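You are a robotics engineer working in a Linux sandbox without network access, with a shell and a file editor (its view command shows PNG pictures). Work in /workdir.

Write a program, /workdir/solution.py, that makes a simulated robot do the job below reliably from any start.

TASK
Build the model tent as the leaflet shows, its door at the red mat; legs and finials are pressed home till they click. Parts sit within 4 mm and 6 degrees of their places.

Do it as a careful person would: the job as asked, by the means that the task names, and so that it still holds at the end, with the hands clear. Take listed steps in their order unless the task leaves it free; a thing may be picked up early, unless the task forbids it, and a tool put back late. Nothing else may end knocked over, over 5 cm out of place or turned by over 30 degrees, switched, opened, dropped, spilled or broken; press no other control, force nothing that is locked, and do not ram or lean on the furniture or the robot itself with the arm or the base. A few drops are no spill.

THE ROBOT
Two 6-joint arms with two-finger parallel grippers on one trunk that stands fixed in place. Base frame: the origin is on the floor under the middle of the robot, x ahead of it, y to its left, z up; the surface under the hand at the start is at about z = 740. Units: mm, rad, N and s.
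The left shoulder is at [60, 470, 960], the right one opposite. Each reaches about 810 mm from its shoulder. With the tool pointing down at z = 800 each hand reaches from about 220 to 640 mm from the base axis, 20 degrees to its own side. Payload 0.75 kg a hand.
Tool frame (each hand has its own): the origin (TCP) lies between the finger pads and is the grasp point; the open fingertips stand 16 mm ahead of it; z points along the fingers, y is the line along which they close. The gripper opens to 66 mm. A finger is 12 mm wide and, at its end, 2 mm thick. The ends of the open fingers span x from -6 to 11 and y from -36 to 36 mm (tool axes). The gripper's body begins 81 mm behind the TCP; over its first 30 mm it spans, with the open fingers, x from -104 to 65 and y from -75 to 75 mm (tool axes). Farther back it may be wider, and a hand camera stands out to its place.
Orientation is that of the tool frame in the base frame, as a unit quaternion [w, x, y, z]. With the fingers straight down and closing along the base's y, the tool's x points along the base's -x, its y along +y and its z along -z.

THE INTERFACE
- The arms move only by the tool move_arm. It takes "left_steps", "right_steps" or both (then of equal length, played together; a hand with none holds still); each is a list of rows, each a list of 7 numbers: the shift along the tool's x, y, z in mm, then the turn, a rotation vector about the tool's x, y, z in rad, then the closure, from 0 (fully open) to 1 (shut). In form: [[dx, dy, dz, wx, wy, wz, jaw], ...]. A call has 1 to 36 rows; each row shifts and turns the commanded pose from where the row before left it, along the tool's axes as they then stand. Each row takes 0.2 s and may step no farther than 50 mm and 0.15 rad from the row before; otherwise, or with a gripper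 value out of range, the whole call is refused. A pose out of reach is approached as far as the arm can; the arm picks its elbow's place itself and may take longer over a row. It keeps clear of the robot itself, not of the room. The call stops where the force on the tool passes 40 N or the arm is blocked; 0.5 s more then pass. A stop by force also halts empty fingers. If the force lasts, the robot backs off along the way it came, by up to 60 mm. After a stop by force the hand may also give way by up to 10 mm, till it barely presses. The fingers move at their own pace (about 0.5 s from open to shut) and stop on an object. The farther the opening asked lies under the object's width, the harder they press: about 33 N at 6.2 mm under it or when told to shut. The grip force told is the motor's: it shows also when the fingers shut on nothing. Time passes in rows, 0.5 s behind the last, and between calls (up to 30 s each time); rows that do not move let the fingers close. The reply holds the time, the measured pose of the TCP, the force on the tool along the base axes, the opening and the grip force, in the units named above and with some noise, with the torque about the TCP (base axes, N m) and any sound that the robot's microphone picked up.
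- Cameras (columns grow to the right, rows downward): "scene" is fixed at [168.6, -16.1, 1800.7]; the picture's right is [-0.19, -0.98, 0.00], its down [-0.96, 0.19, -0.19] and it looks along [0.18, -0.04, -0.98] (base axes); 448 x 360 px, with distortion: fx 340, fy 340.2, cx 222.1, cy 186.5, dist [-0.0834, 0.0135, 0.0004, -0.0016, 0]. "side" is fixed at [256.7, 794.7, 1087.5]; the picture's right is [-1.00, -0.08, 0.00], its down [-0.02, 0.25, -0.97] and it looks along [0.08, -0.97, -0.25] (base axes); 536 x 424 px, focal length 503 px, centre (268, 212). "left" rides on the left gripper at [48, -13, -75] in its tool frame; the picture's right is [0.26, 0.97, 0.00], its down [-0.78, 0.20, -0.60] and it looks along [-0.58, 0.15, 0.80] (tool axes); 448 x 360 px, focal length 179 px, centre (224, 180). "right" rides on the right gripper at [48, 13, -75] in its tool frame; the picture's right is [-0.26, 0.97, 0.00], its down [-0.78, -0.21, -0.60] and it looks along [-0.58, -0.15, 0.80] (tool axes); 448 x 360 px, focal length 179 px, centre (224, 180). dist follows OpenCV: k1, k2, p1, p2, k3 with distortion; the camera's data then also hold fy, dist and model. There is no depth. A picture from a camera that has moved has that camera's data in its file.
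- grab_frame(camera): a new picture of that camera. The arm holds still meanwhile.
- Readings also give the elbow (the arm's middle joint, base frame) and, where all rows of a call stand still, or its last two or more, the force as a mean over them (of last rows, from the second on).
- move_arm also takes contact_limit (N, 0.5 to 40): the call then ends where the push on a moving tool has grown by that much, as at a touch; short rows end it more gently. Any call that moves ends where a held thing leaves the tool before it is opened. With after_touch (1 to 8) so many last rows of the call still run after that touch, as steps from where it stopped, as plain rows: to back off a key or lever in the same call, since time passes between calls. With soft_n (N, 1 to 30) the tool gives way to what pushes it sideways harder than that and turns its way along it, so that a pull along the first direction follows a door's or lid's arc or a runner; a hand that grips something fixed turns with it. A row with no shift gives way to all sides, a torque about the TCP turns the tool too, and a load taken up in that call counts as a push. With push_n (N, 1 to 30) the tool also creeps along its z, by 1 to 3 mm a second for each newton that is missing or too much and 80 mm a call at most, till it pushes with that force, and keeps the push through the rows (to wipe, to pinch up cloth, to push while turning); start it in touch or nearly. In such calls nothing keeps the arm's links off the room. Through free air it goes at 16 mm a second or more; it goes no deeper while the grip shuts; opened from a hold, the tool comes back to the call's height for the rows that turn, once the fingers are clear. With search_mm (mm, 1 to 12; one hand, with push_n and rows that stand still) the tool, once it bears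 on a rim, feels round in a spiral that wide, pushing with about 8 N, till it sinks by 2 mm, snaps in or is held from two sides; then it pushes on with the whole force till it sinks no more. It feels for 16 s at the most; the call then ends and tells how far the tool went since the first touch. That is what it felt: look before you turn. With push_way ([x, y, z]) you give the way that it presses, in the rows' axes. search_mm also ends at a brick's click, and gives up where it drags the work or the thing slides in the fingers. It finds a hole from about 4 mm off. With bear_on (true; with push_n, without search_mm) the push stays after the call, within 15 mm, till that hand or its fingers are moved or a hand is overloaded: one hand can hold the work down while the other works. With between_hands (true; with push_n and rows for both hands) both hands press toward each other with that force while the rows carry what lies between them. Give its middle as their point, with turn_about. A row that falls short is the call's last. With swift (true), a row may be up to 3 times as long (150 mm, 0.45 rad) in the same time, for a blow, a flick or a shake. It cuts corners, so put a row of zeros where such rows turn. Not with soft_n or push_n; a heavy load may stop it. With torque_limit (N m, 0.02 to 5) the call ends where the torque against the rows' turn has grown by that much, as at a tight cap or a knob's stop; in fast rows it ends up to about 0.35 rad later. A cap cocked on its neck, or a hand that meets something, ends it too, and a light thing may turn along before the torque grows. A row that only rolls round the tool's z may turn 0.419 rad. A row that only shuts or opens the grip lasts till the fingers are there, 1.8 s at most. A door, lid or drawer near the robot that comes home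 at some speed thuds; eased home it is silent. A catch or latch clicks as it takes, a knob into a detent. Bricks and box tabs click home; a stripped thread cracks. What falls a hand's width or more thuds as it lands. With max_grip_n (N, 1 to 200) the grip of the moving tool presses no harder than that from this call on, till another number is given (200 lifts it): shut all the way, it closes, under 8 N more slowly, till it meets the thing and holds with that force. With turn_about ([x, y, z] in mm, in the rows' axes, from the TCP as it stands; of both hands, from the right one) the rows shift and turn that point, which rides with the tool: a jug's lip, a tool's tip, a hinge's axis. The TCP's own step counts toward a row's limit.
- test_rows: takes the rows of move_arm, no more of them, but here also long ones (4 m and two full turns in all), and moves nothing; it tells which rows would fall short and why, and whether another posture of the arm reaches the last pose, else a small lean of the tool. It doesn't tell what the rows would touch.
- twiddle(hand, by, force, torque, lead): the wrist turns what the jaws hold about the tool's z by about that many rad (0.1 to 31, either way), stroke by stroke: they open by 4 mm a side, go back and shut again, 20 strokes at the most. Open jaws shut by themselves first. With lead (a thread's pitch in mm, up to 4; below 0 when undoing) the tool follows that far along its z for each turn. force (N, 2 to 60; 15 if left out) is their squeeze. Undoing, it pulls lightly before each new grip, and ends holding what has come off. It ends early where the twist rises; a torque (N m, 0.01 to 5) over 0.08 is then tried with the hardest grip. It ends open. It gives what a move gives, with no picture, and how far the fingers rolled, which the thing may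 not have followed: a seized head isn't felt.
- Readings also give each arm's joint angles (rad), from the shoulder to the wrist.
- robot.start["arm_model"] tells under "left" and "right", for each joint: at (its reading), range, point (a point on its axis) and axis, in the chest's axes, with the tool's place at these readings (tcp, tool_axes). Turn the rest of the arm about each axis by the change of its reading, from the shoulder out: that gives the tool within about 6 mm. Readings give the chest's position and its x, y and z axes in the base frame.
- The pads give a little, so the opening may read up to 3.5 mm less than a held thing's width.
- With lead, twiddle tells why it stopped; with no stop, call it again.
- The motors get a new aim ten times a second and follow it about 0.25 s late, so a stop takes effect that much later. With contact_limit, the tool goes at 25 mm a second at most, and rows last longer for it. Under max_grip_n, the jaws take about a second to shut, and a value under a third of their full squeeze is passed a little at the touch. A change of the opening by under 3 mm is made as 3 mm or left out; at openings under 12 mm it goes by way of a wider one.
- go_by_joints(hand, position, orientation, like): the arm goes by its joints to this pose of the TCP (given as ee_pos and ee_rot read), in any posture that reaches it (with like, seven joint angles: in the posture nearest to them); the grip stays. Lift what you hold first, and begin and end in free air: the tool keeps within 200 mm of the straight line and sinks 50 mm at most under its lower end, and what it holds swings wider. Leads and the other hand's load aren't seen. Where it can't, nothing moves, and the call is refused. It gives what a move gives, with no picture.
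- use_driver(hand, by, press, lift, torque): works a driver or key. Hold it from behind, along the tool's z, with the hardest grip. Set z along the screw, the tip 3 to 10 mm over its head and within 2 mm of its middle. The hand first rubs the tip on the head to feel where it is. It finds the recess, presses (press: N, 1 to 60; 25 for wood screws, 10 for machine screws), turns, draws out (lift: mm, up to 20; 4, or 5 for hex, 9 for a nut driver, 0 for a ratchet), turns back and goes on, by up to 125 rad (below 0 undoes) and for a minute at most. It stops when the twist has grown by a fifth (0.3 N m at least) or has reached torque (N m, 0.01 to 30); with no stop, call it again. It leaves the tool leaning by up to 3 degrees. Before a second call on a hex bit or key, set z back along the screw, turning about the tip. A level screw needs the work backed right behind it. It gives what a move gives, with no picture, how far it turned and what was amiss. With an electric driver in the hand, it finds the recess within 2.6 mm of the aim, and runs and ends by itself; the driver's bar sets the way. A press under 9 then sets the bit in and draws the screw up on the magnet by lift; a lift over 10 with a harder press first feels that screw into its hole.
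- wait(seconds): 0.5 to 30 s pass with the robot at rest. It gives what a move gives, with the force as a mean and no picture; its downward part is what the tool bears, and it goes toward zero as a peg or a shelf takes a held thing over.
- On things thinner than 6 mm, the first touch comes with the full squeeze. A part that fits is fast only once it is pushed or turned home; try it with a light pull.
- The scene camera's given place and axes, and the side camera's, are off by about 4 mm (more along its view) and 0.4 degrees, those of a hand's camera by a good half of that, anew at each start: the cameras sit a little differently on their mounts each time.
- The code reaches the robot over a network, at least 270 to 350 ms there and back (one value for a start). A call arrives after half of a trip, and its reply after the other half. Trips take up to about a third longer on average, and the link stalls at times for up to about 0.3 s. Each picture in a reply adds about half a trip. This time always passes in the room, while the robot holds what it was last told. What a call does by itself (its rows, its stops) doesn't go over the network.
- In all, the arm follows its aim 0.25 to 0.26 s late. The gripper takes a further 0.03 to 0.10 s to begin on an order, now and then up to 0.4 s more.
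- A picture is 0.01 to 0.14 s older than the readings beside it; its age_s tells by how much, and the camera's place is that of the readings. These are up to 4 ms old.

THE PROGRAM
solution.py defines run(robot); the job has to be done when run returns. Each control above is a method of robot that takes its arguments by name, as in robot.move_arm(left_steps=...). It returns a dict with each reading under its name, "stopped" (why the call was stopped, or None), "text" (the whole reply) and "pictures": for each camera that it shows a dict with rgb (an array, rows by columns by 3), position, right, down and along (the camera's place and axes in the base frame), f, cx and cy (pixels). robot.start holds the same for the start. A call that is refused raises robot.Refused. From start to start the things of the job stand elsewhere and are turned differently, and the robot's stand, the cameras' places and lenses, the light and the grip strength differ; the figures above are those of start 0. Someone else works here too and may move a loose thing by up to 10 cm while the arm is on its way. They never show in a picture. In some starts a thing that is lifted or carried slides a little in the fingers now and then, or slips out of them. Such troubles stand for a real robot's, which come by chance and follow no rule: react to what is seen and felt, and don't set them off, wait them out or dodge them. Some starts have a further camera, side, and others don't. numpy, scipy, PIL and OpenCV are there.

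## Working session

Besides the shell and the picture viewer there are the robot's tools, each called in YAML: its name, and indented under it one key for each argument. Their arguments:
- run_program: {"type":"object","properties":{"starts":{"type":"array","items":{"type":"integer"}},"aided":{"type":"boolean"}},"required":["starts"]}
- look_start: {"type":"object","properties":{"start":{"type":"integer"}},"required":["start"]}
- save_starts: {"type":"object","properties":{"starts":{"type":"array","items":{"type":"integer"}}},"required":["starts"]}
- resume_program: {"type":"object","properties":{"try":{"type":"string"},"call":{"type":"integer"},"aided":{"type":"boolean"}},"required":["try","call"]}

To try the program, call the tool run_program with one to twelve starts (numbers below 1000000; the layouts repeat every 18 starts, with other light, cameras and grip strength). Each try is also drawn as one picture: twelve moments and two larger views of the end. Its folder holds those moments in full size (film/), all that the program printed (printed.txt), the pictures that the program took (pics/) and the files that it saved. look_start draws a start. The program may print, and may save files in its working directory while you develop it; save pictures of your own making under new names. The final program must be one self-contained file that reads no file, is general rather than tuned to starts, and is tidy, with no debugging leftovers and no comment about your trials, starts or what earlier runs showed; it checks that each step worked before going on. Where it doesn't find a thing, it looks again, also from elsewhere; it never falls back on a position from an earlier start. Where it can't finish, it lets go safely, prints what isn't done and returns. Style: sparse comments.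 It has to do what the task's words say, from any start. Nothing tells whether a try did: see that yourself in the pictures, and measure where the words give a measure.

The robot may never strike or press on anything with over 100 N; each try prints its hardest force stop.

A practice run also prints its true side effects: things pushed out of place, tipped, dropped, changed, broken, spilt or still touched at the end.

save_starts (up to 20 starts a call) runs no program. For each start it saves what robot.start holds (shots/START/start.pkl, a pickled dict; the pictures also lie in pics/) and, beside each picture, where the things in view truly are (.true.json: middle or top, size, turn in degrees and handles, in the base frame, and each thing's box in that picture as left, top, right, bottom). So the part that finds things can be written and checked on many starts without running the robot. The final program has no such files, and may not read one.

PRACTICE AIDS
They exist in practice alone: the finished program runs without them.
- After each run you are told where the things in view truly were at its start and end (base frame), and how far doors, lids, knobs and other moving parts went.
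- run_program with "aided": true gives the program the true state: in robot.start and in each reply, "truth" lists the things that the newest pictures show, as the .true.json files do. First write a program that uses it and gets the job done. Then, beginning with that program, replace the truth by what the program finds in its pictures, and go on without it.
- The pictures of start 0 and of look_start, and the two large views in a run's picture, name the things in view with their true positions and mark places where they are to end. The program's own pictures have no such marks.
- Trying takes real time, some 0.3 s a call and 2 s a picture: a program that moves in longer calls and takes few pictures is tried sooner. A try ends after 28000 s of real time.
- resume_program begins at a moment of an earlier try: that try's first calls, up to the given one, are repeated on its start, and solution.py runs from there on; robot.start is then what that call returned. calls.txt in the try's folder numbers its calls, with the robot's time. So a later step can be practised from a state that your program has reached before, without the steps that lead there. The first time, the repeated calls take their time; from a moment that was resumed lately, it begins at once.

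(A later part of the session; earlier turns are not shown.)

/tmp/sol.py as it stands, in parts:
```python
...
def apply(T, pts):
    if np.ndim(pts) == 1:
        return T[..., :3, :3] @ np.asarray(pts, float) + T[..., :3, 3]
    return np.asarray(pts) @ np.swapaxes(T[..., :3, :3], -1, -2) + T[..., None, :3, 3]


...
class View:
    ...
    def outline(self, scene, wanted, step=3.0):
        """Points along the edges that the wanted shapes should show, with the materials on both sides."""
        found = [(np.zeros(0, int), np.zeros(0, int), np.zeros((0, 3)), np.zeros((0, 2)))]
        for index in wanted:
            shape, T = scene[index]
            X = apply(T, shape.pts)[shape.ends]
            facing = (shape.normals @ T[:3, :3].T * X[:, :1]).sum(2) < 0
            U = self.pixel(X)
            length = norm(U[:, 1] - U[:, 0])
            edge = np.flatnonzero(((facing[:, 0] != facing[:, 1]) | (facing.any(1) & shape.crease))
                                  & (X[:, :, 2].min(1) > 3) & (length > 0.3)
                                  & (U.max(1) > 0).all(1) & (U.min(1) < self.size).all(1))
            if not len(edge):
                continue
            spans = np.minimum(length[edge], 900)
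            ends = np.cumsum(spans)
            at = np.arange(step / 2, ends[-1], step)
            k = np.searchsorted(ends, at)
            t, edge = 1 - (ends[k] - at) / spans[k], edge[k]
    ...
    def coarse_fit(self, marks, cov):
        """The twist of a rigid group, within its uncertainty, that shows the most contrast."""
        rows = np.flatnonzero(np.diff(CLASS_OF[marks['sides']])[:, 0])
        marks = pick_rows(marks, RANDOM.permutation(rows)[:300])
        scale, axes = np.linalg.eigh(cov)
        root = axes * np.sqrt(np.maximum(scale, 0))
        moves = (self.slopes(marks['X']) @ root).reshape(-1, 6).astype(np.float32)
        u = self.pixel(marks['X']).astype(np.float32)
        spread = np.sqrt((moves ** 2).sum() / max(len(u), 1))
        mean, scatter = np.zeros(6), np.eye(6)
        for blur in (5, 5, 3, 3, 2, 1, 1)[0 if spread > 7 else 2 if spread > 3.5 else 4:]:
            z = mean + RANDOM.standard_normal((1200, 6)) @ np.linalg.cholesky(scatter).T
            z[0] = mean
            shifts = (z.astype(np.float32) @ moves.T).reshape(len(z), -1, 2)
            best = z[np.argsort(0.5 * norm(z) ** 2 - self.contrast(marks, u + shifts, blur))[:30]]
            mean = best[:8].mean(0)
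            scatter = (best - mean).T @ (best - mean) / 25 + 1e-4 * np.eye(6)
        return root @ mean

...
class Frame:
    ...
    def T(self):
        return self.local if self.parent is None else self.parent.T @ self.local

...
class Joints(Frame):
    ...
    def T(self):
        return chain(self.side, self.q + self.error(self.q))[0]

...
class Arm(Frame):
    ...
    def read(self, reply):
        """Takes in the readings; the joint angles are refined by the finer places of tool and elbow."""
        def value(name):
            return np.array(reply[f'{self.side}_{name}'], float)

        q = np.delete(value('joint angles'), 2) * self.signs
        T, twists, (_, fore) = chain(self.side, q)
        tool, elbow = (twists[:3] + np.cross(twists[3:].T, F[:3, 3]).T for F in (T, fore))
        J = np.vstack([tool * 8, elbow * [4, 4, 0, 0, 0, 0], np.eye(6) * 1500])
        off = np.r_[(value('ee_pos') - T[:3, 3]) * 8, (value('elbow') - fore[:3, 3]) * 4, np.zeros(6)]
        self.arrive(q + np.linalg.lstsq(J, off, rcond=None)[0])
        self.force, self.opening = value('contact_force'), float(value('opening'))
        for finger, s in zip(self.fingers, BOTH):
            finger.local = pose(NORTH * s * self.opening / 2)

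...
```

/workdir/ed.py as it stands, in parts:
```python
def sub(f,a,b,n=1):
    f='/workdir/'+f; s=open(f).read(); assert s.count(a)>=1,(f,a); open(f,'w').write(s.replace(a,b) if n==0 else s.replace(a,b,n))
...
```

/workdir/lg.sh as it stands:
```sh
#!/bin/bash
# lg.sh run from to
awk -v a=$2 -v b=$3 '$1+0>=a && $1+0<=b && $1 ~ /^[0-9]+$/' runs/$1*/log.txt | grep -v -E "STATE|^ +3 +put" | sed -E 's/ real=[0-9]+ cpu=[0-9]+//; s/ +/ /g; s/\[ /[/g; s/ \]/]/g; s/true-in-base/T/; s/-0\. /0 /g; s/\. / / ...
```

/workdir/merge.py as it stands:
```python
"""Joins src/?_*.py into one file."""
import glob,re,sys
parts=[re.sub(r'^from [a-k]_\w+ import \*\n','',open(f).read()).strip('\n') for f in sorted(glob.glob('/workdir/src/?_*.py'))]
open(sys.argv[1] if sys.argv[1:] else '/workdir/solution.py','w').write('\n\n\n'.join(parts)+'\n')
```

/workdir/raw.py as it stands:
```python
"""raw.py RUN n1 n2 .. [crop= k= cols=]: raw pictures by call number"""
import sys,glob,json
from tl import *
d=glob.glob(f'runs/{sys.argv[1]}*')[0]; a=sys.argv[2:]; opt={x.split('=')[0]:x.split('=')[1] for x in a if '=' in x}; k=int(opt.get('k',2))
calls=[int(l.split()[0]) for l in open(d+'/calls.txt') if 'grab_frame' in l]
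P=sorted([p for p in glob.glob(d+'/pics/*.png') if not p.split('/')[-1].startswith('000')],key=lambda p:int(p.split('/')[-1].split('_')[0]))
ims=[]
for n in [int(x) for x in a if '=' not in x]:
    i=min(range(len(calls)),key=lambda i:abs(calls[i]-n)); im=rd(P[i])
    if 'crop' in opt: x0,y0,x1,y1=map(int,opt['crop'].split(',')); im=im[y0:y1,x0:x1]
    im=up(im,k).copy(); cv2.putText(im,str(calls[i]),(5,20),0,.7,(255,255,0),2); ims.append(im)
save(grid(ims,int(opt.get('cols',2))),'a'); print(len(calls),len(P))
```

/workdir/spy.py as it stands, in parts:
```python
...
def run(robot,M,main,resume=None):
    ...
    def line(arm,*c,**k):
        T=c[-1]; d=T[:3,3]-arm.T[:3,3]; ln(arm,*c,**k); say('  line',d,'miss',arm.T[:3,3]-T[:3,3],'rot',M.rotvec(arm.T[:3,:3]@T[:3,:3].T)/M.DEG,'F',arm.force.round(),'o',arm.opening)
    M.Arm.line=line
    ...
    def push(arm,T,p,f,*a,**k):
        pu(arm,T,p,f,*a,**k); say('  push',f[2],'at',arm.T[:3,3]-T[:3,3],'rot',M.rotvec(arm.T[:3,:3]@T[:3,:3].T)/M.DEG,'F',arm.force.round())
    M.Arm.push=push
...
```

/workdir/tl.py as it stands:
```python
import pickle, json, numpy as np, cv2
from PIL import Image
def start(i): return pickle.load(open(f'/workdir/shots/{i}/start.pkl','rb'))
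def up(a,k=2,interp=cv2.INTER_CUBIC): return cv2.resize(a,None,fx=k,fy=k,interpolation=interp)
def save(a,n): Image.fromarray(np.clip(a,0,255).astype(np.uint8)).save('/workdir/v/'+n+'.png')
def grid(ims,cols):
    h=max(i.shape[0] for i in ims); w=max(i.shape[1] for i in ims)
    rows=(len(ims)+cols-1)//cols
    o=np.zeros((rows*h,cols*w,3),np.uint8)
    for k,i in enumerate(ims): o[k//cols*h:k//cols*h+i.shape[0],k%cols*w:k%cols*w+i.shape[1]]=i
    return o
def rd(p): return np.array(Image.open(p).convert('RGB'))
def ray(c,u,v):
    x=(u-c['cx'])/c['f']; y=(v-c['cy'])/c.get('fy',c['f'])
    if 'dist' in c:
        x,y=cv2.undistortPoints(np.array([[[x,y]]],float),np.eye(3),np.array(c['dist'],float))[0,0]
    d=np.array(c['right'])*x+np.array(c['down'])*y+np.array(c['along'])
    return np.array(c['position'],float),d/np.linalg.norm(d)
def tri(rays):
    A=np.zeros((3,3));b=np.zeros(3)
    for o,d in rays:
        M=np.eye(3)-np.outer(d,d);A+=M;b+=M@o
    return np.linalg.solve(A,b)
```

run_program:
  starts: [39,58,61,63,64,65,66,71]
  aided: true

```text
start 39: the program ran to its end; ended at 1399 s after 552 calls; force stops 0; side effects: none; picture: runs/019_start39/film.png
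truly, at the start (base frame, mm): model base middle [498.0, 35.0, 757.0], turned 12.0 degrees; end wall middle [394.0, -285.0, 791.0], turned -114.0 degrees; end wall middle [429.0, -301.0, 791.0], turned -114.0 degrees; door wall middle [463.0, -317.0, 791.0], turned -114.0 degrees; window wall middle [498.0, -332.0, 791.0], turned -114.0 degrees; gable frame middle [314.0, 282.0, 788.0], turned 28.0 degrees; gable frame middle [360.0, 307.0, 788.0], turned 28.0 degrees; ridge pole middle [507.0, -109.0, 746.0], turned 179.0 degrees; striped roof middle [542.0, 338.0, 778.0], turned 83.0 degrees; tent leg middle [291.0, 155.0, 800.0], turned -88.0 degrees; tent leg middle [292.0, 113.0, 800.0], turned -88.0 degrees; tent leg middle [293.0, 71.0, 800.0], turned -88.0 degrees; tent leg middle [294.0, 29.0, 800.0], turned -88.0 degrees; finial middle [290.0, -101.0, 748.0], turned 146.0 degrees; finial middle [563.0, -167.0, 748.0], turned -130.0 degrees; leg holder middle [293.0, 92.0, 753.0], turned -88.0 degrees
truly, at the end (base frame, mm): model base middle [465.0, 94.0, 757.0], turned 10.0 degrees; end wall middle [554.0, 110.0, 796.0], turned -80.0 degrees; end wall middle [376.0, 79.0, 796.0], turned -80.0 degrees; door wall middle [477.0, 36.0, 796.0], turned -170.0 degrees; window wall middle [454.0, 153.0, 796.0], turned 10.0 degrees; gable frame middle [376.0, 78.0, 879.0], turned 10.0 degrees; gable frame middle [553.0, 110.0, 879.0], turned -170.0 degrees; ridge pole middle [465.0, 94.0, 896.0], turned -170.0 degrees; striped roof middle [465.0, 95.0, 883.0], turned -169.0 degrees; tent leg middle [365.0, 137.0, 805.0], turned -96.0 degrees; tent leg middle [387.0, 19.0, 805.0], turned 160.0 degrees; tent leg middle [543.0, 169.0, 805.0], turned -169.0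 degrees; tent leg middle [564.0, 51.0, 805.0], turned -139.0 degrees; finial middle [553.0, 110.0, 919.0], turned 86.0 degrees; finial middle [376.0, 78.0, 919.0], turned -157.0 degrees; gable holder middle [339.0, 294.0, 751.0], turned -62.0 degrees
Setback: the finial has moved
Setback: the finial has moved
The tent is built.
calls 552 time 1398.7 real 1855 cpu 67

start 58: the program ran to its end; ended at 1305 s after 523 calls; force stops 0; side effects: none; picture: runs/019_start58/film.png
truly, at the start (base frame, mm): model base middle [506.0, -55.0, 757.0], turned -52.0 degrees; end wall middle [436.0, -335.0, 791.0], turned -83.0 degrees; end wall middle [473.0, -331.0, 791.0], turned -83.0 degrees; door wall middle [511.0, -326.0, 791.0], turned -83.0 degrees; window wall middle [549.0, -321.0, 791.0], turned -83.0 degrees; gable frame middle [333.0, 250.0, 788.0], turned 3.0 degrees; gable frame middle [384.0, 253.0, 788.0], turned 3.0 degrees; ridge pole middle [350.0, -429.0, 746.0], turned -112.0 degrees; striped roof middle [635.0, 294.0, 778.0], turned -14.0 degrees; tent leg middle [296.0, 68.0, 800.0], turned -99.0 degrees; tent leg middle [290.0, 26.0, 800.0], turned -99.0 degrees; tent leg middle [284.0, -15.0, 800.0], turned -99.0 degrees; tent leg middle [278.0, -57.0, 800.0], turned -99.0 degrees; finial middle [274.0, -225.0, 748.0], turned -49.0 degrees; finial middle [627.0, -378.0, 748.0], turned -146.0 degrees; leg holder middle [287.0, 6.0, 753.0], turned -99.0 degrees
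truly, at the end (base frame, mm): model base middle [446.0, -14.0, 757.0], turned -95.0 degrees; end wall middle [453.0, 76.0, 796.0], turned -5.0 degrees; end wall middle [439.0, -104.0, 796.0], turned -5.0 degrees; door wall middle [386.0, -8.0, 796.0], turned 85.0 degrees; window wall middle [506.0, -21.0, 796.0], turned -95.0 degrees; gable frame middle [454.0, 75.0, 879.0], turned -95.0 degrees; gable frame middle [439.0, -104.0, 879.0], turned 85.0 degrees; ridge pole middle [447.0, -15.0, 896.0], turned 85.0 degrees; striped roof middle [445.0, -15.0, 883.0], turned -95.0 degrees; tent leg middle [514.0, 70.0, 805.0], turned 10.0 degrees; tent leg middle [498.0, -109.0, 805.0], turned -140.0 degrees; tent leg middle [394.0, 81.0, 805.0], turned -140.0 degrees; tent leg middle [379.0, -99.0, 805.0], turned 148.0 degrees; finial middle [439.0, -104.0, 919.0], turned -49.0 degrees; finial middle [454.0, 75.0, 919.0], turned 174.0 degrees; gable holder middle [358.0, 252.0, 751.0], turned -87.0 degrees
The tent is built.
calls 523 time 1304.5 real 1763 cpu 62

start 61: the program ran to its end; ended at 1229 s after 496 calls; force stops 0; side effects: none; picture: runs/019_start61/film.png
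truly, at the start (base frame, mm): model base middle [459.0, 80.0, 757.0], turned -164.0 degrees; end wall middle [472.0, -259.0, 791.0], turned -56.0 degrees; end wall middle [504.0, -238.0, 791.0], turned -56.0 degrees; door wall middle [535.0, -217.0, 791.0], turned -56.0 degrees; window wall middle [567.0, -196.0, 791.0], turned -56.0 degrees; gable frame middle [238.0, 317.0, 788.0], turned 9.0 degrees; gable frame middle [290.0, 326.0, 788.0], turned 9.0 degrees; ridge pole middle [353.0, -248.0, 746.0], turned -105.0 degrees; striped roof middle [474.0, 347.0, 778.0], turned 68.0 degrees; tent leg middle [222.0, 57.0, 800.0], turned -92.0 degrees; tent leg middle [220.0, 15.0, 800.0], turned -92.0 degrees; tent leg middle [219.0, -27.0, 800.0], turned -92.0 degrees; tent leg middle [218.0, -69.0, 800.0], turned -92.0 degrees; finial middle [362.0, -116.0, 748.0], turned -133.0 degrees; finial middle [244.0, -202.0, 748.0], turned 148.0 degrees; leg holder middle [220.0, -6.0, 753.0], turned -92.0 degrees
truly, at the end (base frame, mm): model base middle [458.0, 81.0, 757.0], turned -164.0 degrees; end wall middle [545.0, 107.0, 796.0], turned 106.0 degrees; end wall middle [372.0, 56.0, 796.0], turned 106.0 degrees; door wall middle [441.0, 138.0, 796.0], turned -164.0 degrees; window wall middle [476.0, 24.0, 796.0], turned 17.0 degrees; gable frame middle [372.0, 56.0, 879.0], turned -164.0 degrees; gable frame middle [545.0, 107.0, 879.0], turned -164.0 degrees; ridge pole middle [459.0, 82.0, 896.0], turned -164.0 degrees; striped roof middle [459.0, 81.0, 883.0], turned -164.0 degrees; tent leg middle [562.0, 49.0, 805.0], turned 15.0 degrees; tent leg middle [389.0, -2.0, 805.0], turned -29.0 degrees; tent leg middle [528.0, 164.0, 805.0], turned -120.0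 degrees; tent leg middle [355.0, 113.0, 805.0], turned 61.0 degrees; finial middle [373.0, 56.0, 919.0], turned -165.0 degrees; finial middle [545.0, 107.0, 919.0], turned -101.0 degrees; gable holder middle [265.0, 321.0, 751.0], turned -81.0 degrees
Setback: the finial has moved
The tent is built.
calls 496 time 1228.9 real 1699 cpu 58

start 63: the program ran to its end; ended at 1141 s after 477 calls; force stops 0; side effects: none; picture: runs/019_start63/film.png
truly, at the start (base frame, mm): model base middle [469.0, 17.0, 757.0], turned 92.0 degrees; end wall middle [429.0, -306.0, 791.0], turned -72.0 degrees; end wall middle [466.0, -294.0, 791.0], turned -72.0 degrees; door wall middle [502.0, -282.0, 791.0], turned -72.0 degrees; window wall middle [538.0, -271.0, 791.0], turned -72.0 degrees; gable frame middle [270.0, 246.0, 788.0], turned -1.0 degrees; gable frame middle [322.0, 246.0, 788.0], turned -1.0 degrees; ridge pole middle [289.0, -299.0, 746.0], turned -60.0 degrees; striped roof middle [548.0, 291.0, 778.0], turned 83.0 degrees; tent leg middle [239.0, 106.0, 800.0], turned -52.0 degrees; tent leg middle [265.0, 73.0, 800.0], turned -52.0 degrees; tent leg middle [291.0, 40.0, 800.0], turned -52.0 degrees; tent leg middle [317.0, 7.0, 800.0], turned -52.0 degrees; finial middle [306.0, -130.0, 748.0], turned -176.0 degrees; finial middle [368.0, -145.0, 748.0], turned 92.0 degrees; leg holder middle [278.0, 57.0, 753.0], turned -52.0 degrees
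truly, at the end (base frame, mm): model base middle [469.0, 17.0, 757.0], turned 92.0 degrees; end wall middle [466.0, 107.0, 796.0], turned 2.0 degrees; end wall middle [473.0, -73.0, 796.0], turned 2.0 degrees; door wall middle [529.0, 20.0, 796.0], turned -88.0 degrees; window wall middle [409.0, 15.0, 796.0], turned -88.0 degrees; gable frame middle [466.0, 106.0, 879.0], turned -88.0 degrees; gable frame middle [472.0, -74.0, 879.0], turned 92.0 degrees; ridge pole middle [469.0, 16.0, 896.0], turned -88.0 degrees; striped roof middle [469.0, 16.0, 883.0], turned 92.0 degrees; tent leg middle [526.0, 109.0, 805.0], turned 107.0 degrees; tent leg middle [406.0, 105.0, 805.0], turned 60.0 degrees; tent leg middle [412.0, -75.0, 805.0], turned -133.0 degrees; tent leg middle [532.0, -71.0, 805.0], turned -120.0 degrees; finial middle [466.0, 105.0, 919.0], turned -158.0 degrees; finial middle [472.0, -75.0, 919.0], turned 153.0 degrees; gable holder middle [299.0, 244.0, 751.0], turned -92.0 degrees
Setback: the roof has moved
Setback: the finial has moved
The tent is built.
calls 477 time 1140.5 real 1630 cpu 59

start 64: the program ran to its end; ended at 1197 s after 508 calls; force stops 0; side effects: none; picture: runs/019_start64/film.png
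truly, at the start (base frame, mm): model base middle [468.0, 49.0, 757.0], turned 12.0 degrees; end wall middle [448.0, -176.0, 791.0], turned -108.0 degrees; end wall middle [484.0, -187.0, 791.0], turned -108.0 degrees; door wall middle [520.0, -199.0, 791.0], turned -108.0 degrees; window wall middle [556.0, -211.0, 791.0], turned -108.0 degrees; gable frame middle [247.0, 275.0, 788.0], turned -4.0 degrees; gable frame middle [299.0, 272.0, 788.0], turned -4.0 degrees; ridge pole middle [387.0, -357.0, 746.0], turned 173.0 degrees; striped roof middle [491.0, 303.0, 778.0], turned -88.0 degrees; tent leg middle [241.0, 113.0, 800.0], turned -91.0 degrees; tent leg middle [240.0, 71.0, 800.0], turned -91.0 degrees; tent leg middle [239.0, 29.0, 800.0], turned -91.0 degrees; tent leg middle [238.0, -13.0, 800.0], turned -91.0 degrees; finial middle [250.0, -114.0, 748.0], turned -129.0 degrees; finial middle [351.0, -126.0, 748.0], turned 64.0 degrees; gable holder middle [273.0, 274.0, 751.0], turned -94.0 degrees
truly, at the end (base frame, mm): model base middle [468.0, 49.0, 757.0], turned 13.0 degrees; end wall middle [555.0, 69.0, 796.0], turned -77.0 degrees; end wall middle [380.0, 29.0, 796.0], turned -77.0 degrees; door wall middle [482.0, -9.0, 796.0], turned -167.0 degrees; window wall middle [455.0, 108.0, 796.0], turned -167.0 degrees; gable frame middle [379.0, 29.0, 879.0], turned -167.0 degrees; gable frame middle [554.0, 69.0, 879.0], turned 13.0 degrees; ridge pole middle [467.0, 49.0, 896.0], turned -167.0 degrees; striped roof middle [466.0, 49.0, 883.0], turned 13.0 degrees; tent leg middle [569.0, 11.0, 805.0], turned 3.0 degrees; tent leg middle [542.0, 128.0, 805.0], turned 26.0 degrees; tent leg middle [367.0, 88.0, 805.0], turned 161.0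 degrees; tent leg middle [393.0, -29.0, 805.0], turned -123.0 degrees; finial middle [378.0, 29.0, 919.0], turned -154.0 degrees; finial middle [553.0, 69.0, 919.0], turned -108.0 degrees; gable holder middle [275.0, 272.0, 751.0], turned -94.0 degrees
Setback: the ridge pole has left the fingers
Setback: the finial has moved
Setback: the finial has moved
The tent is built.
calls 508 time 1196.5 real 1692 cpu 62

start 65: the program ran to its end; ended at 1307 s after 536 calls; force stops 0; side effects: none; picture: runs/019_start65/film.png
truly, at the start (base frame, mm): model base middle [491.0, 12.0, 757.0], turned -169.0 degrees; end wall middle [545.0, -304.0, 791.0], turned -76.0 degrees; end wall middle [582.0, -295.0, 791.0], turned -76.0 degrees; door wall middle [619.0, -286.0, 791.0], turned -76.0 degrees; window wall middle [656.0, -276.0, 791.0], turned -76.0 degrees; gable frame middle [310.0, 263.0, 788.0], turned 12.0 degrees; gable frame middle [361.0, 274.0, 788.0], turned 12.0 degrees; ridge pole middle [337.0, -263.0, 746.0], turned -59.0 degrees; striped roof middle [607.0, 282.0, 778.0], turned 114.0 degrees; tent leg middle [281.0, 96.0, 800.0], turned -88.0 degrees; tent leg middle [282.0, 54.0, 800.0], turned -88.0 degrees; tent leg middle [283.0, 12.0, 800.0], turned -88.0 degrees; tent leg middle [284.0, -30.0, 800.0], turned -88.0 degrees; finial middle [421.0, -139.0, 748.0], turned 128.0 degrees; finial middle [543.0, -150.0, 748.0], turned 121.0 degrees; gable holder middle [336.0, 268.0, 751.0], turned -78.0 degrees
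truly, at the end (base frame, mm): model base middle [450.0, 51.0, 757.0], turned -169.0 degrees; end wall middle [538.0, 68.0, 796.0], turned -79.0 degrees; end wall middle [361.0, 35.0, 796.0], turned -79.0 degrees; door wall middle [437.0, 109.0, 796.0], turned -169.0 degrees; window wall middle [461.0, -8.0, 796.0], turned -169.0 degrees; gable frame middle [360.0, 34.0, 879.0], turned 11.0 degrees; gable frame middle [537.0, 68.0, 879.0], turned 11.0 degrees; ridge pole middle [448.0, 50.0, 896.0], turned -169.0 degrees; striped roof middle [449.0, 50.0, 883.0], turned -169.0 degrees; tent leg middle [527.0, 127.0, 805.0], turned 23.0 degrees; tent leg middle [350.0, 93.0, 805.0], turned 132.0 degrees; tent leg middle [373.0, -25.0, 805.0], turned -93.0 degrees; tent leg middle [550.0, 9.0, 805.0], turned 172.0 degrees; finial middle [537.0, 67.0, 919.0], turned -98.0 degrees; finial middle [360.0, 34.0, 919.0], turned -49.0 degrees; gable holder middle [337.0, 268.0, 751.0], turned -78.0 degrees
Setback: the finial has moved
The tent is built.
calls 536 time 1307.2 real 1781 cpu 66

start 66: the program ran to its end; ended at 1195 s after 477 calls; force stops 0; side effects: none; picture: runs/019_start66/film.png
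truly, at the start (base frame, mm): model base middle [429.0, -111.0, 757.0], turned -2.0 degrees; end wall middle [415.0, -415.0, 791.0], turned -90.0 degrees; end wall middle [453.0, -415.0, 791.0], turned -90.0 degrees; door wall middle [491.0, -415.0, 791.0], turned -90.0 degrees; window wall middle [529.0, -415.0, 791.0], turned -90.0 degrees; gable frame middle [263.0, 131.0, 788.0], turned -17.0 degrees; gable frame middle [312.0, 116.0, 788.0], turned -17.0 degrees; ridge pole middle [276.0, -382.0, 746.0], turned -54.0 degrees; striped roof middle [510.0, 203.0, 778.0], turned 180.0 degrees; tent leg middle [237.0, -121.0, 800.0], turned -90.0 degrees; tent leg middle [237.0, -163.0, 800.0], turned -90.0 degrees; tent leg middle [237.0, -205.0, 800.0], turned -90.0 degrees; tent leg middle [237.0, -247.0, 800.0], turned -90.0 degrees; finial middle [373.0, -396.0, 748.0], turned -102.0 degrees; finial middle [612.0, -431.0, 748.0], turned -88.0 degrees; gable holder middle [288.0, 124.0, 751.0], turned -107.0 degrees
truly, at the end (base frame, mm): model base middle [428.0, -112.0, 757.0], turned -2.0 degrees; end wall middle [338.0, -109.0, 796.0], turned -92.0 degrees; end wall middle [518.0, -117.0, 796.0], turned 88.0 degrees; door wall middle [426.0, -172.0, 796.0], turned 178.0 degrees; window wall middle [431.0, -52.0, 796.0], turned -2.0 degrees; gable frame middle [339.0, -108.0, 879.0], turned -2.0 degrees; gable frame middle [518.0, -115.0, 879.0], turned -2.0 degrees; ridge pole middle [428.0, -112.0, 896.0], turned 177.0 degrees; striped roof middle [429.0, -112.0, 883.0], turned -2.0 degrees; tent leg middle [521.0, -55.0, 805.0], turned -15.0 degrees; tent leg middle [516.0, -175.0, 805.0], turned 28.0 degrees; tent leg middle [336.0, -168.0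, 805.0], turned -78.0 degrees; tent leg middle [341.0, -48.0, 805.0], turned 177.0 degrees; finial middle [518.0, -115.0, 919.0], turned -92.0 degrees; finial middle [339.0, -108.0, 919.0], turned 177.0 degrees; wall holder middle [470.0, -415.0, 752.0], turned -90.0 degrees
The tent is built.
calls 477 time 1194.3 real 1685 cpu 61

start 71: the program ran to its end; ended at 1550 s after 621 calls; force stops 0; side effects: none; picture: runs/019_start71/film.png
truly, at the start (base frame, mm): model base middle [593.0, 81.0, 757.0], turned 103.0 degrees; end wall middle [567.0, -237.0, 791.0], turned -99.0 degrees; end wall middle [604.0, -243.0, 791.0], turned -99.0 degrees; door wall middle [642.0, -249.0, 791.0], turned -99.0 degrees; window wall middle [679.0, -255.0, 791.0], turned -99.0 degrees; gable frame middle [385.0, 356.0, 788.0], turned 15.0 degrees; gable frame middle [436.0, 370.0, 788.0], turned 15.0 degrees; ridge pole middle [487.0, -331.0, 746.0], turned 93.0 degrees; striped roof middle [611.0, 385.0, 778.0], turned -83.0 degrees; tent leg middle [364.0, 122.0, 800.0], turned -76.0 degrees; tent leg middle [374.0, 81.0, 800.0], turned -76.0 degrees; tent leg middle [383.0, 40.0, 800.0], turned -76.0 degrees; tent leg middle [393.0, -1.0, 800.0], turned -76.0 degrees; finial middle [367.0, -191.0, 748.0], turned -48.0 degrees; finial middle [323.0, -246.0, 748.0], turned 88.0 degrees; gable holder middle [411.0, 363.0, 751.0], turned -75.0 degrees
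truly, at the end (base frame, mm): model base middle [529.0, 133.0, 757.0], turned -171.0 degrees; end wall middle [618.0, 148.0, 796.0], turned -81.0 degrees; end wall middle [440.0, 121.0, 796.0], turned -82.0 degrees; door wall middle [521.0, 192.0, 796.0], turned 9.0 degrees; window wall middle [537.0, 74.0, 796.0], turned 9.0 degrees; gable frame middle [440.0, 120.0, 879.0], turned -171.0 degrees; gable frame middle [618.0, 147.0, 879.0], turned 9.0 degrees; ridge pole middle [530.0, 134.0, 896.0], turned -171.0 degrees; striped roof middle [529.0, 133.0, 883.0], turned 8.0 degrees; tent leg middle [627.0, 87.0, 805.0], turned 9.0 degrees; tent leg middle [609.0, 206.0, 805.0], turned 37.0 degrees; tent leg middle [449.0, 60.0, 805.0], turned -38.0 degrees; tent leg middle [431.0, 179.0, 805.0], turned -158.0 degrees; finial middle [619.0, 147.0, 919.0], turned 101.0 degrees; finial middle [441.0, 120.0, 919.0], turned -178.0 degrees; gable holder middle [413.0, 363.0, 751.0], turned -75.0 degrees
The tent is built.
calls 621 time 1549.5 real 2052 cpu 70
```

View /workdir/runs/019_start71/film.png

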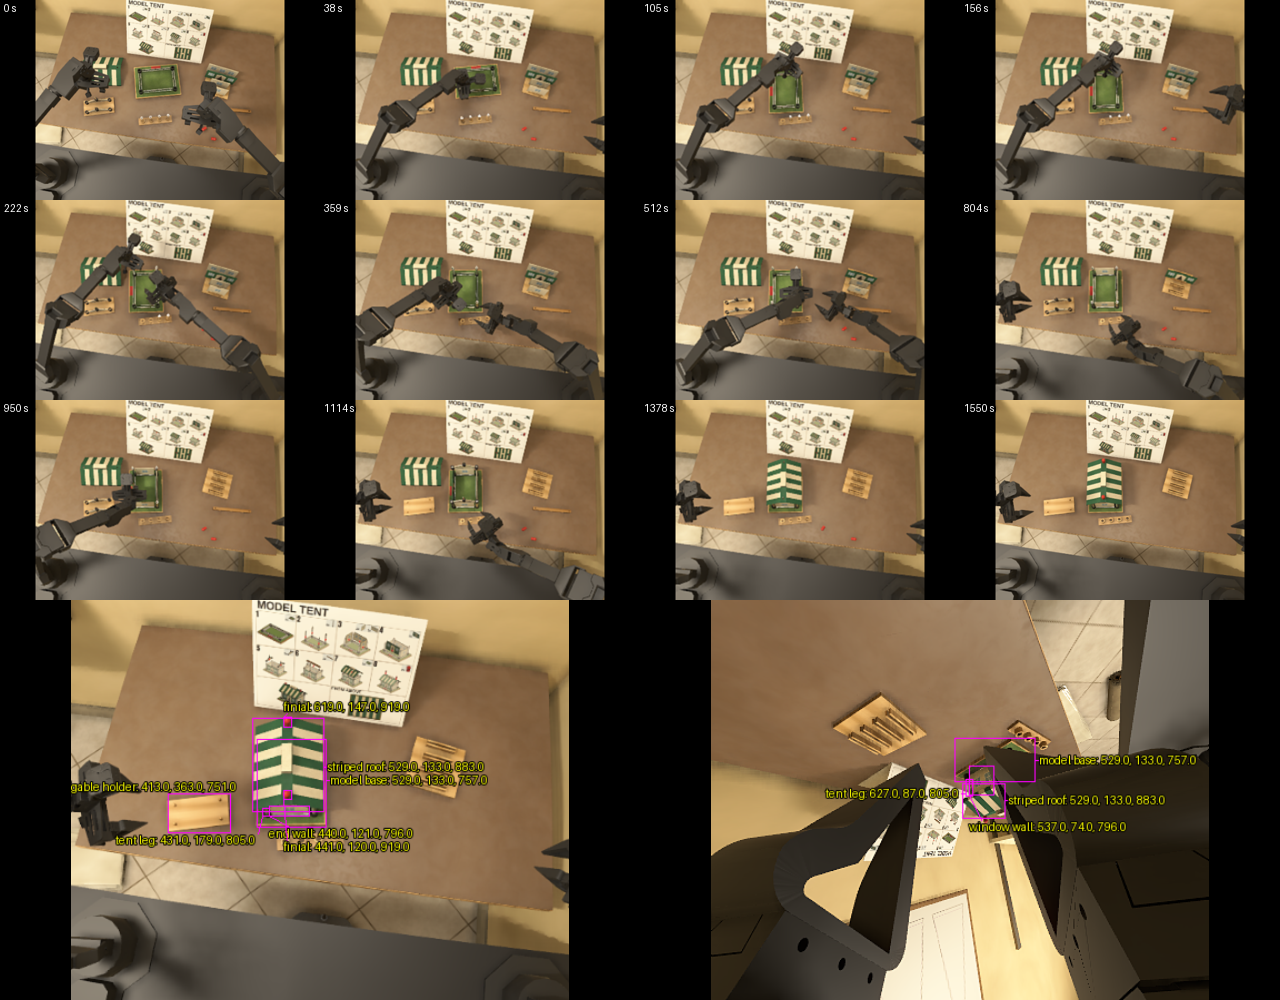

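```bash
cd /workdir; sort -n /tmp/mem.txt | head -1; for r in runs/019_*; do echo "== $r"; grep -E "SETBACK|PRESS_TOP|REVIEW|PUT_BACK|RETRIEVE|WEIGH|LAY_DOWN|Error| ! " $r/log.txt | grep -v -E "WEIGH finial|None heard: snap" | sed -E 's/ real=[0-9]+ cpu=[0-9]+//; s/ +/ /g' | cut -c1-130 | head -40; done; ./lg.sh 019_start64 350 400 170
```

```text
2415
== runs/019_start39
 225 WEIGH window wall moved [ 0.1 -1.3 -2. ] turn [ 0. 0.3 -0.2] window wall[ 3.9 -5. 0.6]t1/1
 445 WEIGH roof moved [-0.2 -0.2 -0.8] turn [-0.5 -0. -0. ] roof[ 3.9 -4.4 1.3]t1/1
 464 SETBACK in pick the finial has moved
 475 LAY_DOWN right [320. -93. 747.] tilt95 t=1183
 522 SETBACK in pick the finial has moved
== runs/019_start58
 447 LAY_DOWN right [ 433. -188. 747.] tilt95 t=1114
== runs/019_start61
 468 SETBACK in pick the finial has moved
== runs/019_start63
 385 WEIGH roof moved [36.8 61.6 -0. ] turn [ 0. -0. -179.4] roof[-3.6 1.5 0.4]t0/0
 385 SETBACK in pick the roof has moved
 447 SETBACK in pick the finial has moved
== runs/019_start64
 378 ! stopped in row 13 (right hand): the held thing left the tool; the commanded pose is now the measured one stopped in row 13 
 378 SETBACK in swing the ridge pole has left the fingers
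 379 RETRIEVE ridge pole t=889
 382 WEIGH ridge pole moved [-32. -30. 740.] turn [ -0. -0. -11.9] ridge pole[-2.2 0. 0.3]t0/180
 476 SETBACK in pick the finial has moved
 478 SETBACK in pick the finial has moved
== runs/019_start65
 191 WEIGH end wall moved [-0.1 0.8 3.3] turn [ 0.1 -0.1 0.1] end wall[-0.1 4.4 -1.9]t0/1
 382 WEIGH gable frame moved [-0.1 0.2 -4.8] turn [-0.5 -0.4 1.2] gable frame[-1.4 5.7 0.4]t0/1
 417 WEIGH ridge pole moved [-0.4 0.1 -1.4] turn [-0.2 1.8 0.2] ridge pole[-1.1 6.2 -0.1]t3/3
 506 SETBACK in pick the finial has moved
== runs/019_start66
== runs/019_start71
 288 WEIGH end wall moved [ 2.6 -2.2 -2. ] turn [-5.1 -4.8 -0.2] end wall[1.2 3.4 1.3]t8/9
 482 WEIGH ridge pole moved [ 0.2 -0. 1.5] turn [ 0.4 -1.3 0.1] ridge pole[1.2 4.6 0.1]t2/2
 545 LAY_DOWN right [372. -87. 747.] tilt95 t=1354
 350 line [0.6 -1.3 -2.9] miss [-0.6 0.6 -0.8] rot [0 -0.1 0.1] F [0 -2 2] o 14.5
 351 line [0.6 -0.6 -3.2] miss [-0.5 0.7 -1.2] rot [0.3 0.2 0.1] F [-4 4 -1] o 14.5
 352 line [0.5 -0.7 -1.8] miss [-0.1 -0.1 -0.6] rot [0 0 0.1] F [1 -1 1] o 14.5
 353 line [0.1 0.1 -7.4] miss [-0.4 -0.4 -0.1] rot [-0.1 0.3 0.1] F [0 -2 2] o 14.5
 354 line [0.4 0.4 -4.4] miss [-1.1 -0.8 0.4] rot [0.3 0 0.1] F [1 0 2] o 14.5
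 355 line [1.1 0.8 -4.9] miss [-0.7 -0.2 -0.8] rot [-0.1 0.1 -0] F [2 -1 4] o 14.5
 356 push -4.0 at [-1.4 -0.7 -1.2] rot [0 -0.1 -0.4] F [-2 4 3]
 359 line [0 0 30] miss [-0.4 0.3 -0.5] rot [-0.1 0.1 0.4] F [0 0 -2] o 31.7
 361 look r:base191/75 gabl162/66 l:base581/75 gabl234/68 | T[-91.2 -0.1 139] est[-90.9 0 138.9] yaw0 tilt1 foot100
 361 BEGIN t=843
 361 PICK right ridge pole [-26 0 17] tilt30 t=843
 361 SWING left [339 392 1038] tilt35 t=843
 363 SWING right [358 -352 802] tilt30 t=856
 365 look r:ridg188/70 | ridge pole[-2.4 1.2 0.2]t0/0
 366 line [-3.3 -2.4 -23.4] miss [3.2 -1.1 1.4] rot [0.2 -1.1 -0.5] F [1 -1 1] o 32.0
 367 look r:ridg196/75 | ridge pole[-2.4 1.2 0.2]t0/0
 368 line [-3.4 1.1 -1.2] miss [1.4 2 1.2] rot [0.6 -0.6 0] F [3 1 -5] o 32.0
 369 line [-1.4 -2 -23.2] miss [2.9 0.6 1.8] rot [0.5 -0.7 -0.1] F [-2 -1 3] o 32.0
 370 look r:ridg229/69 | ridge pole[-2.4 1.1 0.2]t0/0
 371 line [-3.2 -0.9 10.2] miss [2.7 2.7 2.9] rot [0.9 -0.6 0] F [3 2 -5] o 32.0
 372 line [-2.7 -2.7 -14.9] miss [1.8 1.6 1.3] rot [0.6 -0.8 -0.2] F [-3 -3 6] o 32.3
 373 line [-1.8 -1.6 10.7] miss [1.5 0.6 1.1] rot [0.4 -0.3 -0.3] F [3 1 -5] o 32.0
 374 line [-1.5 -0.6 -13.1] miss [1.2 1.4 1.2] rot [0.5 -0.6 -0.2] F [-8 -3 12] o 32.7
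 376 line [0 0 35] miss [-2.1 1.4 -1.5] rot [0.3 0.4 0] F [2 2 -4] o 14.9
 377 look r:ridg188/66 | ridge pole[-3.8 0.3 0.3]t0/0
 377 SEAT right base [0 0 151] tilt180 t=883
 377 SWING right [444 45 957] tilt30 t=883
 378 ! stopped in row 13 (right hand): the held thing left the tool; the commanded pose is now the measured one stopped in row 13 (right hand): the held thing left the to
 378 SETBACK in swing the ridge pole has left the fingers
 378 RECOVER t=887
 379 RETRIEVE ridge pole t=889
 379 SWING right [462 -284 997] tilt10 t=889
 382 look r:base163/73 | ridge pole[29.8 30 -739.8]t0/180
 382 WEIGH ridge pole moved [-32 -30 740] turn [0 0 -11.9] ridge pole[-2.2 0 0.3]t0/180
 382 BEGIN t=896
 382 PICK right ridge pole [-3 0 17] tilt40 t=896
 382 SWING right [460 -298 802] tilt40 t=896
 384 look r:ridg77/75 | ridge pole[-2.1 0.2 0.2]t0/180
 385 line [0.8 0.2 -18.3] miss [-0.9 -0.2 1.5] rot [0 0.1 0.1] F [0 0 2] o 32.0
 386 look r:ridg10/72 | ridge pole[-2.1 0.2 0.2]t0/180
 387 line [0.8 0.3 -23.1] miss [0.2 0.3 1.2] rot [0.2 0 -0] F [-3 -2 2] o 32.0
 388 look r: | ridge pole[-2.1 0.2 0.2]t0/180
 390 line [0 0 35] miss [-0.8 0.8 1.3] rot [0.2 0 0] F [3 2 -3] o 15.2
 391 look r: | ridge pole[-2.8 0.7 0.2]t0/180
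 391 SEAT right base [0 0 151] tilt180 t=916
 391 SWING right [466 50 956] tilt40 t=916
 393 SWING left [398 174 975] tilt65 t=926
 396 look l:base46/67 ridg162/74 r:base79/57 | T[1 -0.2 201] est[0.4 -1.2 201.7] yaw0 tilt179 foot194
 397 line [-0.7 1 -3.4] miss [0.2 -0.6 -2.8] rot [-0.4 0.1 0] F [6 12 0] o 15.2
 399 look l:base49/69 ridg165/71 r:base81/57 | T[1 -0.2 195] est[0.3 -0.9 195.8] yaw0 tilt179 foot189
 400 line [-0.5 0.7 -1.5] miss [0.2 -0.3 1.1] rot [-0.2 -0.1 -0] F [4 8 -1] o 15.2
```

```bash
cd /workdir; wc -l /tmp/mem.txt; rm -f v/*.png; python raw.py 019_start64 365 370 382 384 396 399 k=2 cols=2; ls v
```

```text
112 /tmp/mem.txt
166 166
a.png
```

View /workdir/v/a.png

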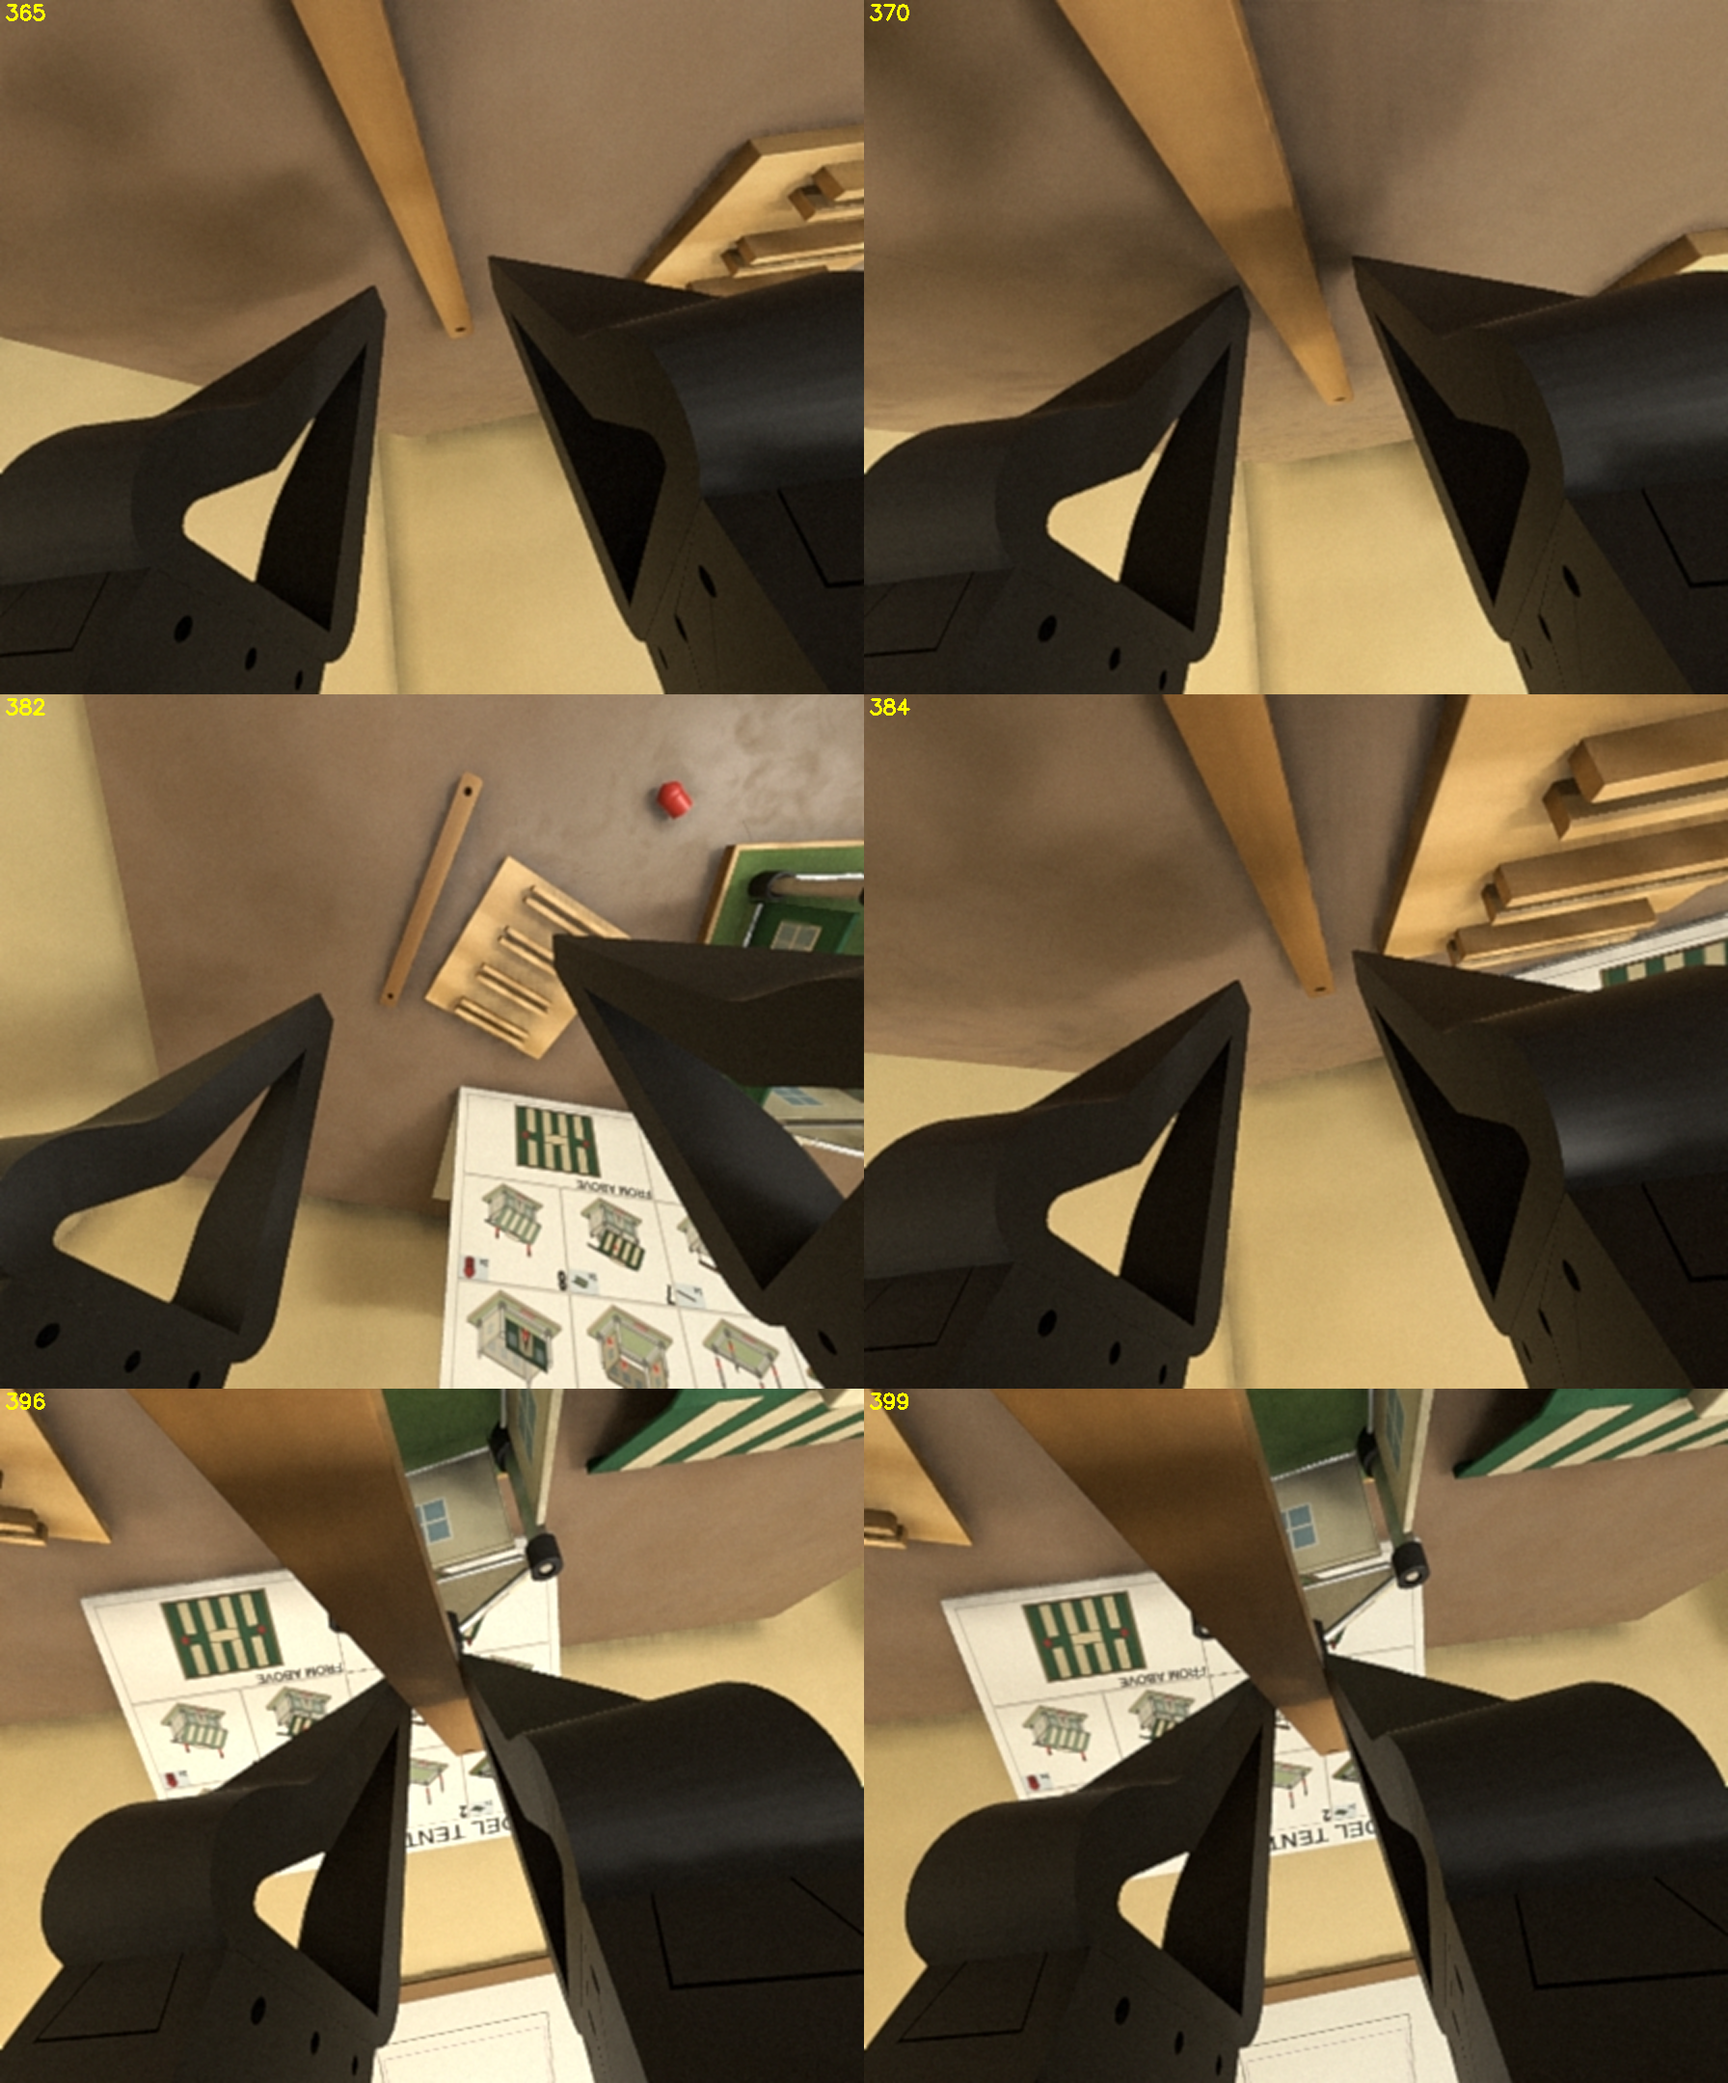

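```bash
cd /workdir; cat > lint.py <<'E'
import ast,re,sys,collections
s=open(sys.argv[1]).read(); t=ast.parse(s); words=collections.Counter(re.findall(r'[A-Za-z_]\w*',s))
names=set()
for n in ast.walk(t):
    if isinstance(n,(ast.FunctionDef,ast.ClassDef)): names.add(n.name)
    if isinstance(n,ast.Name) and isinstance(n.ctx,ast.Store): names.add(n.id)
    if isinstance(n,ast.Attribute) and isinstance(n.ctx,ast.Store): names.add(n.attr)
    if isinstance(n,ast.arg): names.add(n.arg)
print('once:',[n for n in names if words[n]<2])
for f in ast.walk(t):
    if isinstance(f,ast.FunctionDef):
        st={n.id for n in ast.walk(f) if isinstance(n,ast.Name) and isinstance(n.ctx,ast.Store)}|{a.arg for a in f.args.args}
        ld={n.id for n in ast.walk(f) if isinstance(n,ast.Name) and isinstance(n.ctx,ast.Load)}
        u=st-ld-{'_','self'}
        if u: print(f.name,u)
print('long:',[(i+1,len(l)) for i,l in enumerate(s.split('\n')) if len(l)>124])
E
python - <<'E'
import sys; sys.path.insert(0,'/workdir')
from ed import *
sub('src/d_view.py',"        spread = np.sqrt((moves ** 2).sum() / max(len(u), 1))","        doubt = np.sqrt((moves ** 2).sum() / max(len(u), 1))")
sub('src/d_view.py',"[0 if spread > 7 else 2 if spread > 3.5 else 4:]","[0 if doubt > 7 else 2 if doubt > 3.5 else 4:]")
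sub('src/f_arm.py',"self.force, self.opening = value('contact_force'), float(value('opening'))","self.opening = float(value('opening'))")
sub('spy.py',"'F',arm.force.round(),'o'","'F',np.round(tap.last.get(arm.side+'_contact_force',0)),'o'")
sub('spy.py',"'F',arm.force.round())","'F',np.round(tap.last.get(arm.side+'_contact_force',0)))")
# edges that run past the camera are cut short
sub('src/d_view.py','''            X = apply(T, shape.pts)[shape.ends]
            facing = (shape.normals @ T[:3, :3].T * X[:, :1]).sum(2) < 0
''','''            X = apply(T, shape.pts)[shape.ends]
            behind = np.maximum(25 - X[..., 2:], 0)
            X = X + (X[:, ::-1] - X) * np.minimum(behind / (abs(X[:, ::-1] - X)[..., 2:] + 1e-9), 1)
            facing = (shape.normals @ T[:3, :3].T * X[:, :1]).sum(2) < 0
''')
sub('src/d_view.py',"(X[:, :, 2].min(1) > 3)","(X[:, :, 2].min(1) > 24)")
E
python merge.py /tmp/sol.py; python lint.py /tmp/sol.py; rm -f v/*; python ov.py 019_start64 388 391 k=2
```

```text
once: ['wrap', 'run']
long: [(381, 127), (974, 125), (1071, 127), (1514, 125), (1856, 130)]
```

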